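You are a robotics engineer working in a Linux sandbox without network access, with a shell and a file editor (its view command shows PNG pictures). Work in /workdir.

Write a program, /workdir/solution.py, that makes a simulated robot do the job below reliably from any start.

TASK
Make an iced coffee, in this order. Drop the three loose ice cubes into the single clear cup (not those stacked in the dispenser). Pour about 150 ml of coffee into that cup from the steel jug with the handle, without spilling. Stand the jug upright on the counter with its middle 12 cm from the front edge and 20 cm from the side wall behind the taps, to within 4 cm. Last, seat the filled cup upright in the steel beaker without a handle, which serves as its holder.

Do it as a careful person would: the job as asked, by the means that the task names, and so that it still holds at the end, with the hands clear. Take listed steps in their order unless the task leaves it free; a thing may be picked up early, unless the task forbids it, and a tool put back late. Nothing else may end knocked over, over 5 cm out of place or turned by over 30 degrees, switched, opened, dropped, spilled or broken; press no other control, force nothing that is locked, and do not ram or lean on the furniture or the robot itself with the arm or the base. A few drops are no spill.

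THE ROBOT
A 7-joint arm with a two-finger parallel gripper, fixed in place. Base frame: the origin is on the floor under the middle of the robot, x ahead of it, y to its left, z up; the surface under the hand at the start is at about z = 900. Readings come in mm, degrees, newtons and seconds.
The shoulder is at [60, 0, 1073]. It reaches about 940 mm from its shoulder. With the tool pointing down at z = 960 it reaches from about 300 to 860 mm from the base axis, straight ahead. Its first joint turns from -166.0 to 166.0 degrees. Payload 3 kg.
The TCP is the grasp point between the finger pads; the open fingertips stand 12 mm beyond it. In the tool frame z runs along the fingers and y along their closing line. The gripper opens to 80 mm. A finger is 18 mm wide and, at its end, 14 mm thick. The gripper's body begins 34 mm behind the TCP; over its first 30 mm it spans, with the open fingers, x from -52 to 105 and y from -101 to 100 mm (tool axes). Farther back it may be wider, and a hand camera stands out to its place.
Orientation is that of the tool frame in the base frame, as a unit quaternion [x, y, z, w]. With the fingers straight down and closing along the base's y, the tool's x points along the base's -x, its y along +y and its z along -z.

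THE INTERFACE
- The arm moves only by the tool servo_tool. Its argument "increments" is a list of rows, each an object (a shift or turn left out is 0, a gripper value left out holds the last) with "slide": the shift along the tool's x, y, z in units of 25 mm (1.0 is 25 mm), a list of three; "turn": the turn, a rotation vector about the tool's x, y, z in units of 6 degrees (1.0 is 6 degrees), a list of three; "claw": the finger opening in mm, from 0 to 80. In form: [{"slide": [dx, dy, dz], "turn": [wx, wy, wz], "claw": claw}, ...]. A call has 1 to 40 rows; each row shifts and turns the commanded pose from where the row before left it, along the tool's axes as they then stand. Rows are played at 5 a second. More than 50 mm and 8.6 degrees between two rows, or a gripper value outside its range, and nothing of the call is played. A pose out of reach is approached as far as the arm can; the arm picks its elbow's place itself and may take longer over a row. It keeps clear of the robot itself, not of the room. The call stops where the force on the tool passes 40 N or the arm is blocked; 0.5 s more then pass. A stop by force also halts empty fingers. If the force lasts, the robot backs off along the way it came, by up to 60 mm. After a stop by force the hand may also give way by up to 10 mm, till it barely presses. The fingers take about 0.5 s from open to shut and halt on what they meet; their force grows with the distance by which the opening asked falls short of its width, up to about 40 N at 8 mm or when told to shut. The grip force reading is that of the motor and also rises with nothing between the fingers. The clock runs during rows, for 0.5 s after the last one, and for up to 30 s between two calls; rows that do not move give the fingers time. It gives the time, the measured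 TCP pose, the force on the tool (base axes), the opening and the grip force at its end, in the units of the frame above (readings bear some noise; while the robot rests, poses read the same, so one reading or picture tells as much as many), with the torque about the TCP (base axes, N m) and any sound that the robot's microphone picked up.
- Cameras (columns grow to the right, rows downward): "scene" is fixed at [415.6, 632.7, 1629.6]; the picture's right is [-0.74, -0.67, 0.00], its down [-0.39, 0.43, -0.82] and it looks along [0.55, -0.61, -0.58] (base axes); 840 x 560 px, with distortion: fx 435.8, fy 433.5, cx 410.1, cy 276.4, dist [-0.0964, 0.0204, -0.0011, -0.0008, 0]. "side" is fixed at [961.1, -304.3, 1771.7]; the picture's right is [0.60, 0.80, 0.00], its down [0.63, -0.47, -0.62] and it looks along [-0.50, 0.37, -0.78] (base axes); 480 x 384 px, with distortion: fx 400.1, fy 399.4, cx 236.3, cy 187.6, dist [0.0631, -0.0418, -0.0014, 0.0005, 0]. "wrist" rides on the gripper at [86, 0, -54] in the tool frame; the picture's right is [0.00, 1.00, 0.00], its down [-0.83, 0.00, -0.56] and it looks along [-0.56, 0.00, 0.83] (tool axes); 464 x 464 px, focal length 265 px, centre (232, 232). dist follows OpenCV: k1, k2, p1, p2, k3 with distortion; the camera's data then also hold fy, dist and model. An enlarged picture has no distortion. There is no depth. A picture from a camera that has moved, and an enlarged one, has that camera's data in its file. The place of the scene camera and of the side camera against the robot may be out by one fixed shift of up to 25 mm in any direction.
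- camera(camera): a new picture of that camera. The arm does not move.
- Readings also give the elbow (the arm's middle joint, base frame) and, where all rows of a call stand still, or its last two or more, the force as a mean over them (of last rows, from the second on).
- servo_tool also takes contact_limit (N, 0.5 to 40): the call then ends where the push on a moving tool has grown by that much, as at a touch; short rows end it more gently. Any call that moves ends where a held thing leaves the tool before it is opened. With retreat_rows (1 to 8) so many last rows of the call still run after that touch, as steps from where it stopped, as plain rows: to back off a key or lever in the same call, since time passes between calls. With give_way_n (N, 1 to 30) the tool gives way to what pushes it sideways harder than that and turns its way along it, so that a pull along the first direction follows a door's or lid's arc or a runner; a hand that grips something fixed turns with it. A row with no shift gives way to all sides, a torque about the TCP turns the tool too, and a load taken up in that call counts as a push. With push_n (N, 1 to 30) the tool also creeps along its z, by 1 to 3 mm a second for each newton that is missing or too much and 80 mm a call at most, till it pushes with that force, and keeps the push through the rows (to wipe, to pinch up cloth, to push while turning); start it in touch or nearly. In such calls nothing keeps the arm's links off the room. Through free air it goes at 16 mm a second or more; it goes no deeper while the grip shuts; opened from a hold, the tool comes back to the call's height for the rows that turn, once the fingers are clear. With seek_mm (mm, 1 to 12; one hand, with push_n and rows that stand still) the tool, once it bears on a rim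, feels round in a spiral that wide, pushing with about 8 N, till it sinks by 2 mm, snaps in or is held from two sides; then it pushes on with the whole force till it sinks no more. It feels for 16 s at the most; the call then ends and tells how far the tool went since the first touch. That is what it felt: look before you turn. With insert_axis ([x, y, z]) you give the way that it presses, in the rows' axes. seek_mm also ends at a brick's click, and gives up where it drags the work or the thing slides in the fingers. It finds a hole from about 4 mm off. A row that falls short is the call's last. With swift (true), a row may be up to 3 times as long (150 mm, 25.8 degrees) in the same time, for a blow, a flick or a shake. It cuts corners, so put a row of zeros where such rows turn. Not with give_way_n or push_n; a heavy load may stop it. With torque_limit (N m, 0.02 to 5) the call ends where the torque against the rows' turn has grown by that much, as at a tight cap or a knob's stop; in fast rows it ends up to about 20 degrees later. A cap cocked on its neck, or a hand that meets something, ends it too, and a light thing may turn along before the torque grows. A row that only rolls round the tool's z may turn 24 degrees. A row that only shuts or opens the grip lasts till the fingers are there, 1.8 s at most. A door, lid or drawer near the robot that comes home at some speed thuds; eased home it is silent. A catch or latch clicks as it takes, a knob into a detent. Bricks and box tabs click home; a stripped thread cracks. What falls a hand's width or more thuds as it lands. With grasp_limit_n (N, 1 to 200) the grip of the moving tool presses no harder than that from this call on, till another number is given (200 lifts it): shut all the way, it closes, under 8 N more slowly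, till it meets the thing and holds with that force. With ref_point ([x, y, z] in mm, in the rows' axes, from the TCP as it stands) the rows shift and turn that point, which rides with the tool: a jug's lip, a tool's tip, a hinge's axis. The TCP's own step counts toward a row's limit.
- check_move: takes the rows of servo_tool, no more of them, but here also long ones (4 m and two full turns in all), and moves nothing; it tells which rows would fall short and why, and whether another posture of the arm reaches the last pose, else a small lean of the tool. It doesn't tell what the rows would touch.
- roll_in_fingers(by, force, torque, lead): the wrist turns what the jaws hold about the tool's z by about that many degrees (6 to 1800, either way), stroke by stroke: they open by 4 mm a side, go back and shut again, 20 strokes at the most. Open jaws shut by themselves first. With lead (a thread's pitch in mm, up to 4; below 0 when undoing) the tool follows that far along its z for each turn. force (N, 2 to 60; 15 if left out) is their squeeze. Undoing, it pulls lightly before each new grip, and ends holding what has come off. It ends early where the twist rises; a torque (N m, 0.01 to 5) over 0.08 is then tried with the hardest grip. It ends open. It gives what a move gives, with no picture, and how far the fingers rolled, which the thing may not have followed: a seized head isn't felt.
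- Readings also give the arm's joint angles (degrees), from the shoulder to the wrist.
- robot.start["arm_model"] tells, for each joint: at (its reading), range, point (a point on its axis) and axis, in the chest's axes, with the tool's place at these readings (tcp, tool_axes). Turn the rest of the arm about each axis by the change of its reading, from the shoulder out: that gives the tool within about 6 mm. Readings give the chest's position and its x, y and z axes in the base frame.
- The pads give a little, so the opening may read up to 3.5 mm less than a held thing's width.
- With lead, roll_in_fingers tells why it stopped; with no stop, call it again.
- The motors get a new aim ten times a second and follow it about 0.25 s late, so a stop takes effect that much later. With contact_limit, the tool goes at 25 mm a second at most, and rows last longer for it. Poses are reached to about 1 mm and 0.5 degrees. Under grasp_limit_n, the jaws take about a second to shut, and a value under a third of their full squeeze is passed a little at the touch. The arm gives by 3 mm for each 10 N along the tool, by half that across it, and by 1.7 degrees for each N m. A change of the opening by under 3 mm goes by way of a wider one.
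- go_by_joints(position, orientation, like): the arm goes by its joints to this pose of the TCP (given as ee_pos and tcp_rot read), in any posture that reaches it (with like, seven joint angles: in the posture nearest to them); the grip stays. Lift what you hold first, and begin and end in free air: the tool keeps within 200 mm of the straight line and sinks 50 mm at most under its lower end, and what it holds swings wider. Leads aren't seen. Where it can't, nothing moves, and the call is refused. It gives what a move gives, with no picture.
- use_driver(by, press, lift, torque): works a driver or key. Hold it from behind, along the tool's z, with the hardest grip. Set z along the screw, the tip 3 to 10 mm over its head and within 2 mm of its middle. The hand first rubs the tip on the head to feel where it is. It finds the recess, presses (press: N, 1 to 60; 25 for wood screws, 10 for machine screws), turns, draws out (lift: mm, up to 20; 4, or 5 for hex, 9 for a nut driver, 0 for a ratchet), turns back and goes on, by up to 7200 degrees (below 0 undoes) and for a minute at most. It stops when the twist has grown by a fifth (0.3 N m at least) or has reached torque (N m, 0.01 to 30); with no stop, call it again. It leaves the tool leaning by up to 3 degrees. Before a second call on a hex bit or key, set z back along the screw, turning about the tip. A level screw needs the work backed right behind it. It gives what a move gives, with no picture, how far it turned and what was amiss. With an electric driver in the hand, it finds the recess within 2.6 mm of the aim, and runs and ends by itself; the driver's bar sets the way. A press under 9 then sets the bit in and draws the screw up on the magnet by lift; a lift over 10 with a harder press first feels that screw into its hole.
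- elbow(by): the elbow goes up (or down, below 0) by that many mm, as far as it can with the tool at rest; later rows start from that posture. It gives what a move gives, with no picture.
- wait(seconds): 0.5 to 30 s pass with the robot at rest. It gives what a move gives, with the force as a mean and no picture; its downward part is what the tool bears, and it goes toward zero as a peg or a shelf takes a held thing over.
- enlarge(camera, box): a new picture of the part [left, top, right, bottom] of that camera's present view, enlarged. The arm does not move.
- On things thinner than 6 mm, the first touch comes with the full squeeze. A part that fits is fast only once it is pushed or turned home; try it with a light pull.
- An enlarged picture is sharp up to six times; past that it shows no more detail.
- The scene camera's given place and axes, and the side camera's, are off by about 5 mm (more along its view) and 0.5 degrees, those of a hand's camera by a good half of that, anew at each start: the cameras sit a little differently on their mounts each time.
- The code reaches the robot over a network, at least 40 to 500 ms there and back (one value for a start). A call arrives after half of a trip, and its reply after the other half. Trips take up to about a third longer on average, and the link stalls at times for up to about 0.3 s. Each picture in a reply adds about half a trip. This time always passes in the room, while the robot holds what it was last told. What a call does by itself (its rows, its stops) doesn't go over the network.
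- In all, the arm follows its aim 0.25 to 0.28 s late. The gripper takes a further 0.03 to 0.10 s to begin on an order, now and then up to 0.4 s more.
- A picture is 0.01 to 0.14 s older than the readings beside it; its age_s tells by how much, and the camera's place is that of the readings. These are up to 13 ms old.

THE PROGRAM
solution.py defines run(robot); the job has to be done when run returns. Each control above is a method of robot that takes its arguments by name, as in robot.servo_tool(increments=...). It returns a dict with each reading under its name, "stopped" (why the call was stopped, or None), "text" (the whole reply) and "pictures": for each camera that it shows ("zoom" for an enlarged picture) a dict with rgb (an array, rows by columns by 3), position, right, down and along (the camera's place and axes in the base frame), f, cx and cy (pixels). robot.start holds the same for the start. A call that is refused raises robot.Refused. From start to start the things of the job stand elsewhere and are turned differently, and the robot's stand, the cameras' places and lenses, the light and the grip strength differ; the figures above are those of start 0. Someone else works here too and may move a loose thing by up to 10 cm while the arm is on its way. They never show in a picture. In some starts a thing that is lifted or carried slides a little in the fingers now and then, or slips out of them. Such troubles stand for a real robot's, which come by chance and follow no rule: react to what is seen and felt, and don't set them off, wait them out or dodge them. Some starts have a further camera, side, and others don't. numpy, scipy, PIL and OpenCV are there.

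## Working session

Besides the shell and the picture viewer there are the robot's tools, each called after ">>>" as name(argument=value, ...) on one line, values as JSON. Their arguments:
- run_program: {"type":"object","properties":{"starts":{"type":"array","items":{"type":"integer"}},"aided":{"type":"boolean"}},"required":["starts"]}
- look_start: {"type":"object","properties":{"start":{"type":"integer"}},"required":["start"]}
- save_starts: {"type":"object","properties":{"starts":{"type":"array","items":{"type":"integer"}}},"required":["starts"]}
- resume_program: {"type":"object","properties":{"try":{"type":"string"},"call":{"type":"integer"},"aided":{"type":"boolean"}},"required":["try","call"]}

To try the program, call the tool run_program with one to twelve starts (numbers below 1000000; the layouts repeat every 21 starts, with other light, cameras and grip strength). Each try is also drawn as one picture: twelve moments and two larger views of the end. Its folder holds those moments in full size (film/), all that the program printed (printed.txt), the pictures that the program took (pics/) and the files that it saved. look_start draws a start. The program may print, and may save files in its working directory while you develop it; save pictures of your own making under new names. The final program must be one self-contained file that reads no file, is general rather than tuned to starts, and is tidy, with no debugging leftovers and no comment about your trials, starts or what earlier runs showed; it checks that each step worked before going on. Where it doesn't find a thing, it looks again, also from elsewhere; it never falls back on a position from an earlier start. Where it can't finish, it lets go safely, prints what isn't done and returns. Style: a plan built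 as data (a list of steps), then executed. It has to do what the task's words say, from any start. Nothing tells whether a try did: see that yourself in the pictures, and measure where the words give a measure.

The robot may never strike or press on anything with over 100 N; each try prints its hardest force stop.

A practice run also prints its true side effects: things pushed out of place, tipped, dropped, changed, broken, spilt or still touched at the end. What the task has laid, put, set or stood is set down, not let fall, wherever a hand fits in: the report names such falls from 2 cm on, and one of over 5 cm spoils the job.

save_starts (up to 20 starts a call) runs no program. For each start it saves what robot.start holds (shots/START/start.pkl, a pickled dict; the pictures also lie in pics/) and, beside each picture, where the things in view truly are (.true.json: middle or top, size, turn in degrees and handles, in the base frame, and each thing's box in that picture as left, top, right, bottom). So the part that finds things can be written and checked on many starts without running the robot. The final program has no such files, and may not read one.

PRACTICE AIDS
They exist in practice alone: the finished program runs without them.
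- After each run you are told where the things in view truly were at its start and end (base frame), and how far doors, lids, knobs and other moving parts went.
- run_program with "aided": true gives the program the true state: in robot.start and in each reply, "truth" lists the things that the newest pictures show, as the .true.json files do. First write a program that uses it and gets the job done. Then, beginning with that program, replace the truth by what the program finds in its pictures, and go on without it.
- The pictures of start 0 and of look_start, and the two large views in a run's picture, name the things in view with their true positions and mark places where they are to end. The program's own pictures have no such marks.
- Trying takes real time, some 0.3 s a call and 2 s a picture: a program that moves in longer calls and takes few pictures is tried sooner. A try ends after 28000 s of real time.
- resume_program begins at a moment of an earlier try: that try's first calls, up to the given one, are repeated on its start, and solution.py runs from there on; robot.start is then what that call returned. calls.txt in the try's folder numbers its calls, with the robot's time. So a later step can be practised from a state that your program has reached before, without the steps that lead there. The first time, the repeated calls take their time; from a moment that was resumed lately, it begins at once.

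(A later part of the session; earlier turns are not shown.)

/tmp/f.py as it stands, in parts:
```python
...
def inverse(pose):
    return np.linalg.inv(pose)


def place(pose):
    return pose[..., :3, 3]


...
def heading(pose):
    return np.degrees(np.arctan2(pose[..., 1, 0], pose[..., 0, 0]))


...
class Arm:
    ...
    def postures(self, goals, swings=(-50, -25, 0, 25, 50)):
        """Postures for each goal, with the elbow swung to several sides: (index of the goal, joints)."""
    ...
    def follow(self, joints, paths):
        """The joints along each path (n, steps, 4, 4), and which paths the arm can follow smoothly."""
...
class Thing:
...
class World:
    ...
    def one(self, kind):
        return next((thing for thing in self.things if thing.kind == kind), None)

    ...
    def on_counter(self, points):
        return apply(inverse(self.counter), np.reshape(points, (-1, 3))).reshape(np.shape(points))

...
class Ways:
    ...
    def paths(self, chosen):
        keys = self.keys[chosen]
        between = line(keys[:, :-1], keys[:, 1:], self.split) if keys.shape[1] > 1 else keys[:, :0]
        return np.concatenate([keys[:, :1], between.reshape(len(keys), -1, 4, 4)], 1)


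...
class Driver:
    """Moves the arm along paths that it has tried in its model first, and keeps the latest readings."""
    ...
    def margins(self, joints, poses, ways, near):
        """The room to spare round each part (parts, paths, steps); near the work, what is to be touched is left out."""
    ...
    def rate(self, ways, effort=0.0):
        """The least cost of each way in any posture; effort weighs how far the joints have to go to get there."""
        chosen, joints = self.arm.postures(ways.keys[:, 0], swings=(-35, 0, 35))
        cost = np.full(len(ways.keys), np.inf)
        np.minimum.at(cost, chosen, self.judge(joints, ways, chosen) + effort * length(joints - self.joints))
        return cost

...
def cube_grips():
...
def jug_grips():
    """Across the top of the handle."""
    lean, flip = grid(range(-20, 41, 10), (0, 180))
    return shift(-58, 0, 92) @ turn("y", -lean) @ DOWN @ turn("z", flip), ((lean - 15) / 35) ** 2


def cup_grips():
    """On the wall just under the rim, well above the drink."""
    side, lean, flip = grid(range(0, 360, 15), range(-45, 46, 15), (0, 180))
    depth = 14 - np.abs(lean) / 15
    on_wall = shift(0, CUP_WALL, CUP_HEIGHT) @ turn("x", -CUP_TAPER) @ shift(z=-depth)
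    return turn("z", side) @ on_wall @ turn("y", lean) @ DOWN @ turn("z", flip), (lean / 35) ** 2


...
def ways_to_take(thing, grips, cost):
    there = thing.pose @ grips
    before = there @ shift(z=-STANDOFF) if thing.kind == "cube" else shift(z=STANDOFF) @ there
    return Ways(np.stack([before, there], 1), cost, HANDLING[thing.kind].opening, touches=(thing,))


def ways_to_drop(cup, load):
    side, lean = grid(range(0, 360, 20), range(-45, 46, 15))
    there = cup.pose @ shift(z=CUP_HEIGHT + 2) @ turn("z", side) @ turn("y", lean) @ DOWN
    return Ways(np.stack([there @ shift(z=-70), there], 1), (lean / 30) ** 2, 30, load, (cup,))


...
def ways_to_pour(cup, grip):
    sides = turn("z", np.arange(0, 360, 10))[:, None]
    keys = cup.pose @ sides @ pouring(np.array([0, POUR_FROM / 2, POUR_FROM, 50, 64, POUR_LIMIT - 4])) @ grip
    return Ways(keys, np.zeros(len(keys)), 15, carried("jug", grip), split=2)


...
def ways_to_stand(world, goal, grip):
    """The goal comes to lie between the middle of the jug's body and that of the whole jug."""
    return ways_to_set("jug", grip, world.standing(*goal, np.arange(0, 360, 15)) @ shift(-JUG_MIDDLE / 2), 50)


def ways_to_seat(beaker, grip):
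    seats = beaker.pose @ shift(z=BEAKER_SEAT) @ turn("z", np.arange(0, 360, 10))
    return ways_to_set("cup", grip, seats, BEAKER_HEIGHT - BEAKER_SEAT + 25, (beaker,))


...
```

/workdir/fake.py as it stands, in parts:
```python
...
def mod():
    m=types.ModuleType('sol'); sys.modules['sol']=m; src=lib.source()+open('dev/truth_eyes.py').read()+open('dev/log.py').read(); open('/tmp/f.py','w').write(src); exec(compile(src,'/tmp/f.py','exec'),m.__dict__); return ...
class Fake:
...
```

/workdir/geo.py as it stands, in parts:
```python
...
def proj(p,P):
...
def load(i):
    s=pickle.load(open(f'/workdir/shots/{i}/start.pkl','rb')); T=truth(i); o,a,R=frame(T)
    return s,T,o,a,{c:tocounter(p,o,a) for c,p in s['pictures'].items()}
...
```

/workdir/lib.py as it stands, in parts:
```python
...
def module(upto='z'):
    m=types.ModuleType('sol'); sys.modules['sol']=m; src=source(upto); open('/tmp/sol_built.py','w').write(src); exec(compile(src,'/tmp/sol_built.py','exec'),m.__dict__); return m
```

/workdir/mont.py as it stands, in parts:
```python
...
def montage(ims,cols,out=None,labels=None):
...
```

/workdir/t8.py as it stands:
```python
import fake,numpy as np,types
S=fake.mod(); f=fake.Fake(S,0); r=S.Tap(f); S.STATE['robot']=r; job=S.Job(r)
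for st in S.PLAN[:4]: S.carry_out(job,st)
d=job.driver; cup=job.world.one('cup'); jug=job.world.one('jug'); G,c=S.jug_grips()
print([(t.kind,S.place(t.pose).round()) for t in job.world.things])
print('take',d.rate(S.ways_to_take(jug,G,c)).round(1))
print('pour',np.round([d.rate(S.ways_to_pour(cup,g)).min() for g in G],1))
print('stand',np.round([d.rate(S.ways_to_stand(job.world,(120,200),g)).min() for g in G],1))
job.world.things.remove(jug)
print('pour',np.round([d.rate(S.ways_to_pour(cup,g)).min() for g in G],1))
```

```bash
cd /workdir; cat >> t8.py <<'E'
W=S.ways_to_pour(cup,G[6]); ch,q=d.arm.postures(W.keys[:,0],(0,)); P=W.paths(ch); T,ok=d.arm.follow(q,P); m=d.margins(T,P,W,True)
for k in range(0,len(ch),3): print(ch[k]*10,ok[k],q[k].round(),T[k,-1].round(),m[:,k].min(-1).round(),m[:,k].argmin(-1))
E
python3 t8.py | tail -12
```

```text
pour [inf inf inf inf inf inf inf inf inf inf 4.7 4.5 4.4 2.3]
0 True [ -18.   14.   -1.  102.    9.   70. -129.] [ -1.  -3.  14. 127. -73.  74. -60.] [-54. -41.   5.   9.] [1 3 4 4]
30 True [ -11.   28.   -0.   80.    5.   80. -150.] [ -2. -10.   7. 135. -94.  42. -62.] [-23. -31.  34.   9.] [0 4 5 4]
60 False [  -3.   38.   -0.   64.    2.   88. -171.] [  -3.   38.   -0.   64.    2.   88. -171.] [ 29. -12.  66.   9.] [8 6 9 4]
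90 False [   5.   37.    0.   65.   -2.   87. -192.] [   5.   37.    0.   65.   -2.   87. -192.] [ 55. -20.  83.   9.] [ 5 10 10  4]
160 True [ 20.   7.   2. 112. -10.  65. 119.] [  2.   2. -17. 120.  66.  88.  56.] [-67.  24. 100.   9.] [10 10  9  4]
190 True [ 21. -11.   2. 135. -12.  56.  92.] [  7.  16. -24. 101.  53. 116.  44.] [-59.  -8. 100.   9.] [10 10  9  4]
220 True [ 16. -30.   2. 153.  -9.  50.  56.] [  6.  28. -20.  81.  35. 137.  26.] [ -0. -23.  92.   9.] [10 10 10  4]
250 True [  2. -41.   0. 162.  -1.  49.   6.] [  1.  34.  -3.  69.   4. 146.   3.] [30. -8. 73.  9.] [ 0 10 10  4]
280 True [-13. -33.  -1. 156.   8.  50. -46.] [ -5.  30.  18.  77. -30. 140. -21.] [ 24. -28.  49.   9.] [3 5 6 4]
310 True [-20. -15.  -2. 139.  11.  55. -85.] [ -7.  19.  24.  96. -50. 122. -41.] [-29. -41.   9.   9.] [2 3 4 4]
340 True [ -20.    3.   -1.  118.   11.   63. -114.] [ -3.   5.  19. 116. -63.  95. -54.] [-72. -36.   6.   7.] [2 5 4 8]
```

```bash
cd /workdir; cat > t9.py <<'E'
import fake,numpy as np,sys
S=fake.mod(); S.POUR_LIMIT=78
fm=lambda a:''.join('.' if not np.isfinite(x) else str(int(min(x,9))) for x in a)
for i in range(21):
    f=fake.Fake(S,i); w=f.w; w.things=[S.Thing(t[0],t[1]) for t in f.th]; d=S.Driver(f,w); cup,jug,bk=[w.one(k) for k in ('cup','jug','beaker')]
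    cubes=[t for t in w.things if t.kind=='cube']; cc=[d.rate(S.ways_to_take(c,*S.cube_grips())).min() for c in cubes]; dr=d.rate(S.ways_to_drop(cup,None)).min()
    w.things=[cup,jug,bk]; G,c=S.jug_grips(); a=d.rate(S.ways_to_take(jug,G,c)); w.things=[cup,bk]
    p=np.array([d.rate(S.ways_to_pour(cup,g)).min() for g in G]); s=np.array([d.rate(S.ways_to_stand(w,(120,200),g)).min() for g in G])
    G,c=S.cup_grips(); tk=d.rate(S.ways_to_take(cup,G,c)).reshape(24,-1).min(0); w.things=[bk]; se=np.array([d.rate(S.ways_to_seat(bk,g)).min() for g in G[:14]])
    print(i,w.on_counter(S.place(cup.pose))[:2].round(),'ice',fm(cc),fm([dr]),'take',fm(a),'pour',fm(p),fm([(a+p+s).min()]),'cup',fm(tk),'seat',fm(se),fm([(tk+se).min()]),flush=True)
E
OMP_NUM_THREADS=1 python3 t9.py
```

```text
0 [339. 443.] ice 240 0 take 11111122...... pour .........62242 . cup 11000000000011 seat 00000000000000 0
1 [552. 409.] ice 001 0 take 11000000000000 pour .............. . cup 3211000000142. seat 00000000000000 0
2 [446. 492.] ice 110 0 take 33000000000000 pour .............. . cup 11000000000011 seat 01..........00 2
3 [407. 541.] ice 001 0 take 21.0.0.0.0.020 pour 2.3...34111121 1 cup 11000000000011 seat 0000......0000 0
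4 [282. 460.] ice 111 0 take 44111110.0.1.3 pour 2.2.2422223131 2 cup 11000000000011 seat 00000000000000 0
5 [477. 391.] ice 312 0 take 110000001020.. pour ........222222 3 cup 11000000000114 seat 00..........00 1
6 [445. 674.] ice .00 0 take 11000000001133 pour 1.1.1412111111 2 cup 11000000000012 seat 00000000000000 0
7 [416. 408.] ice 004 0 take 22110000000000 pour .............. . cup 2211000010122. seat 00000000000000 0
8 [296. 508.] ice 330 0 take ......44...... pour 1.1.1412112121 6 cup 11000000000011 seat 00000000000000 0
9 [499. 656.] ice 051 0 take .1.2.5........ pour 1.1.1412111111 9 cup 11000000000011 seat 00000000000000 0
10 [378. 512.] ice 021 0 take 22111121...... pour 4.2.2512111111 4 cup 11000000000012 seat 00000000000000 0
11 [409. 682.] ice 110 0 take 110000222222.. pour 1.1.24........ 2 cup 11000000000011 seat 00000000000000 0
12 [488. 443.] ice 000 0 take .............. pour ..........4433 . cup 11000000000112 seat 00000000000000 0
13 [360. 543.] ice 070 0 take 1.1.02000000.. pour 1.1.4622111111 1 cup 11000000000012 seat 0000......0000 0
14 [360. 590.] ice 421 0 take 22000000000000 pour 1.1.1412111111 2 cup 11000000000011 seat 00000100010001 0
15 [413. 685.] ice 220 0 take 221100000000.. pour 1.1.1412111111 1 cup 11000000000011 seat 00000000000000 0
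16 [419. 610.] ice 000 0 take 3.2.0.0.010022 pour 1.1.1412111111 1 cup 11000000000011 seat 000012..330000 1
17 [521. 321.] ice 320 2 take 1.0.0.01000000 pour .............. . cup 2211......1122 seat 00000000000000 1
18 [479. 512.] ice 010 0 take 21.0.0.2.2.... pour .............. . cup 22110000000012 seat 00000000000000 0
19 [466. 613.] ice 141 0 take .1.0.1........ pour 1.1.1412111121 6 cup 11000000000011 seat 0000......0000 0
20 [434. 588.] ice 125 0 take .............. pour 1.1.1412111111 . cup 11000000000011 seat 0000......0000 0
```

```bash
cd /workdir; cat > t10.py <<'E'
import fake,numpy as np,sys
S=fake.mod(); S.POUR_LIMIT=78
def why(d,W,tag,n=2,lab=None):
    ch,q=d.arm.postures(W.keys[:,0],(-60,-35,0,35,60)); P=W.paths(ch); T,ok=d.arm.follow(q,P)
    if not ok.any(): print('  ',tag,'ik',len(ch),'none smooth'); return
    ch,P,T=ch[ok],P[ok],T[ok]; m=d.margins(T,P,W,True); o=np.argsort(-m.min((0,2))); seen=[]
    for k in o:
        if ch[k] in seen: continue
        seen.append(ch[k]); print('  ',tag,len(set(ch)),'way',ch[k],m[:,k].min(-1).round(),m[:,k].argmin(-1),T[k,0].round(),T[k,-1].round())
        if len(seen)>=n: break
def setup(i):
    f=fake.Fake(S,i); w=f.w; w.things=[S.Thing(t[0],t[1]) for t in f.th]; d=S.Driver(f,w); cup,jug,bk=[w.one(k) for k in ('cup','jug','beaker')]
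    u=lambda t:w.on_counter(S.place(t.pose))[:2].round()
    print(i,'base',w.on_counter(np.zeros(3))[:2].round(),'cup',u(cup),round(np.hypot(*cup.pose[:2,3])),'bk',u(bk),'jug',u(jug),round(S.heading(S.inverse(w.counter)@jug.pose)),'ice',[u(t) for t in w.things if t.kind=='cube'])
    return w,d,cup,jug,bk
if __name__=='__main__':
  G,c=S.jug_grips()
  for i in (1,2,7,17,18):
    w,d,cup,jug,bk=setup(i); w.things=[cup,bk]
    for g in (0,6,7,13): why(d,S.ways_to_pour(cup,G[g]),f'pour{g}',1)
  for i in (12,20):
    w,d,cup,jug,bk=setup(i); why(d,S.ways_to_take(jug,G,c),'take',3)
  w,d,cup,jug,bk=setup(6); why(d,S.ways_to_take(w.one('cube'),*S.cube_grips()),'ice',3)
E
OMP_NUM_THREADS=1 python3 t10.py
```

```text
1 base [-300.  390.] cup [552. 409.] 852 bk [458. 531.] jug [122. 462.] 103 ice [array([150., 147.]), array([165., 257.]), array([198., 141.])]
   pour0 ik 80 none smooth
   pour6 ik 80 none smooth
   pour7 ik 68 none smooth
   pour13 ik 67 none smooth
2 base [-351.  740.] cup [446. 492.] 835 bk [598. 790.] jug [167. 453.] 67 ice [array([224., 119.]), array([175., 263.]), array([ 90., 206.])]
   pour0 ik 85 none smooth
   pour6 ik 85 none smooth
   pour7 ik 71 none smooth
   pour13 ik 69 none smooth
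7 base [-350.  640.] cup [416. 408.] 800 bk [346. 565.] jug [ 99. 442.] 89 ice [array([160., 101.]), array([150., 217.]), array([242., 298.])]
   pour0 ik 85 none smooth
   pour6 ik 80 none smooth
   pour7 ik 68 none smooth
   pour13 ik 67 none smooth
17 base [-300.  690.] cup [521. 321.] 900 bk [402. 652.] jug [246. 507.] 34 ice [array([239., 299.]), array([217., 335.]), array([149., 125.])]
   pour0 ik 52 none smooth
   pour6 ik 65 none smooth
   pour7 ik 52 none smooth
   pour13 ik 58 none smooth
18 base [-350.  390.] cup [479. 512.] 838 bk [389. 637.] jug [213. 502.] -17 ice [array([194., 348.]), array([103.,  81.]), array([ 72., 282.])]
   pour0 1 way 11 [-17.  39.  53. -21.] [10 10  0  0] [ 28.  60. -34.  34.  49.  90.  90.] [ -2.  63.  -3.  40.  94. 105.  77.]
   pour6 ik 85 none smooth
   pour7 ik 72 none smooth
   pour13 ik 69 none smooth
12 base [-300.  390.] cup [488. 443.] 790 bk [408. 653.] jug [119. 511.] -45 ice [array([ 90., 121.]), array([168., 307.]), array([ 96., 325.])]
   take 14 way 1 [  7. -13.  21.  97.] [4 3 1 0] [  39.  -26.   25.  139.   29.   77. -128.] [  39.  -18.   29.  148.   31.   61. -132.]
   take 14 way 3 [-14. -21.  21.  97.] [4 3 1 0] [  28.  -34.   39.  140.   30.   75. -130.] [  27.  -26.   46.  149.   33.   58. -131.]
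   take 14 way 2 [-14. -24.  21.  97.] [4 4 1 0] [121. -37. -43. 142. -16.  69.  91.] [124. -30. -52. 151. -17.  52.  87.]
20 base [-200.  390.] cup [434. 588.] 664 bk [633. 757.] jug [122. 482.] 4 ice [array([149., 155.]), array([180., 197.]), array([249., 135.])]
   take 4 way 0 [29. -7. 43. 97.] [4 2 1 0] [ 47. -54. -23. 155.  -8.  94.  33.] [ 46. -49. -29. 167. -13.  77.  31.]
   take 4 way 1 [34. -7. 43. 97.] [4 2 1 0] [  20.  -49.   -1.  155.    5.   93. -165.] [  20.  -44.   -1.  167.    5.   76. -167.]
   take 4 way 2 [ 14. -15.  42.  97.] [2 2 1 0] [ 21. -58.  -0. 160.   3.  87.  17.] [ 21. -54.  -0. 173.   3.  70.  16.]
6 base [-300.  390.] cup [445. 674.] 797 bk [469. 476.] jug [130. 386.] -161 ice [array([214., 282.]), array([106., 254.]), array([118., 132.])]
   ice 165 way 96 [30. -0. 47. 97.] [4 4 4 0] [ -45.  -18.   29.  146.   22.   44. -143.] [ -47.   -2.   34.  149.   16.   26. -138.]
   ice 165 way 130 [-8. -5. 38. 97.] [4 4 0 0] [  11.  -24.  -24.  156.  -33.   30. -133.] [  10.   -2.  -27.  154.  -35.   11. -130.]
   ice 165 way 100 [-8. -4. 38. 97.] [4 4 0 0] [-10. -16.   5. 148. -25.  41. -98.] [-16.  -1.   4. 148. -39.  27. -89.]
```

```bash
cd /workdir; cat > t11.py <<'E'
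import numpy as np,cv2,lib,itertools
from geo import *; from mont import montage
S=lib.module(); ims=[]
for i in range(40):
    s,T,o,a,P=load(i)
    for c,p in P.items():
        C=np.array([60,590,110.]); uv=proj(p,C); h,w=p['rgb'].shape[:2]; sc=p['f']/np.linalg.norm(C-p['position']); r=int(150*sc)
        if not(r*.7<uv[0]<w-r*.7 and r*.7<uv[1]<h-r*.7): continue
        k=330/(2*r); M=np.array([[k,0,165-k*uv[0]],[0,k,165-k*uv[1]]]); im=cv2.warpAffine(p['rgb'][...,::-1],M,(330,330),flags=cv2.INTER_CUBIC)
        for b in S.BOXES[3:5]:
            V=list(itertools.product(*b))
            for A,B in itertools.combinations(V,2):
                if sum(x!=y for x,y in zip(A,B))==1:
                    q=proj(p,np.linspace(A,B,20)); q=q[np.isfinite(q).all(1)]; cv2.polylines(im,[(q@M[:,:2].T+M[:,2]).astype(np.int32)],0,(0,255,0),1)
        ims.append((sc,im,f'{i}{c}'))
ims.sort(key=lambda x:-x[0]); ims=ims[:12]; montage([x[1] for x in ims],4,'v/a.png',[x[2] for x in ims])
E
python3 t11.py
```

```text
(no output)
```

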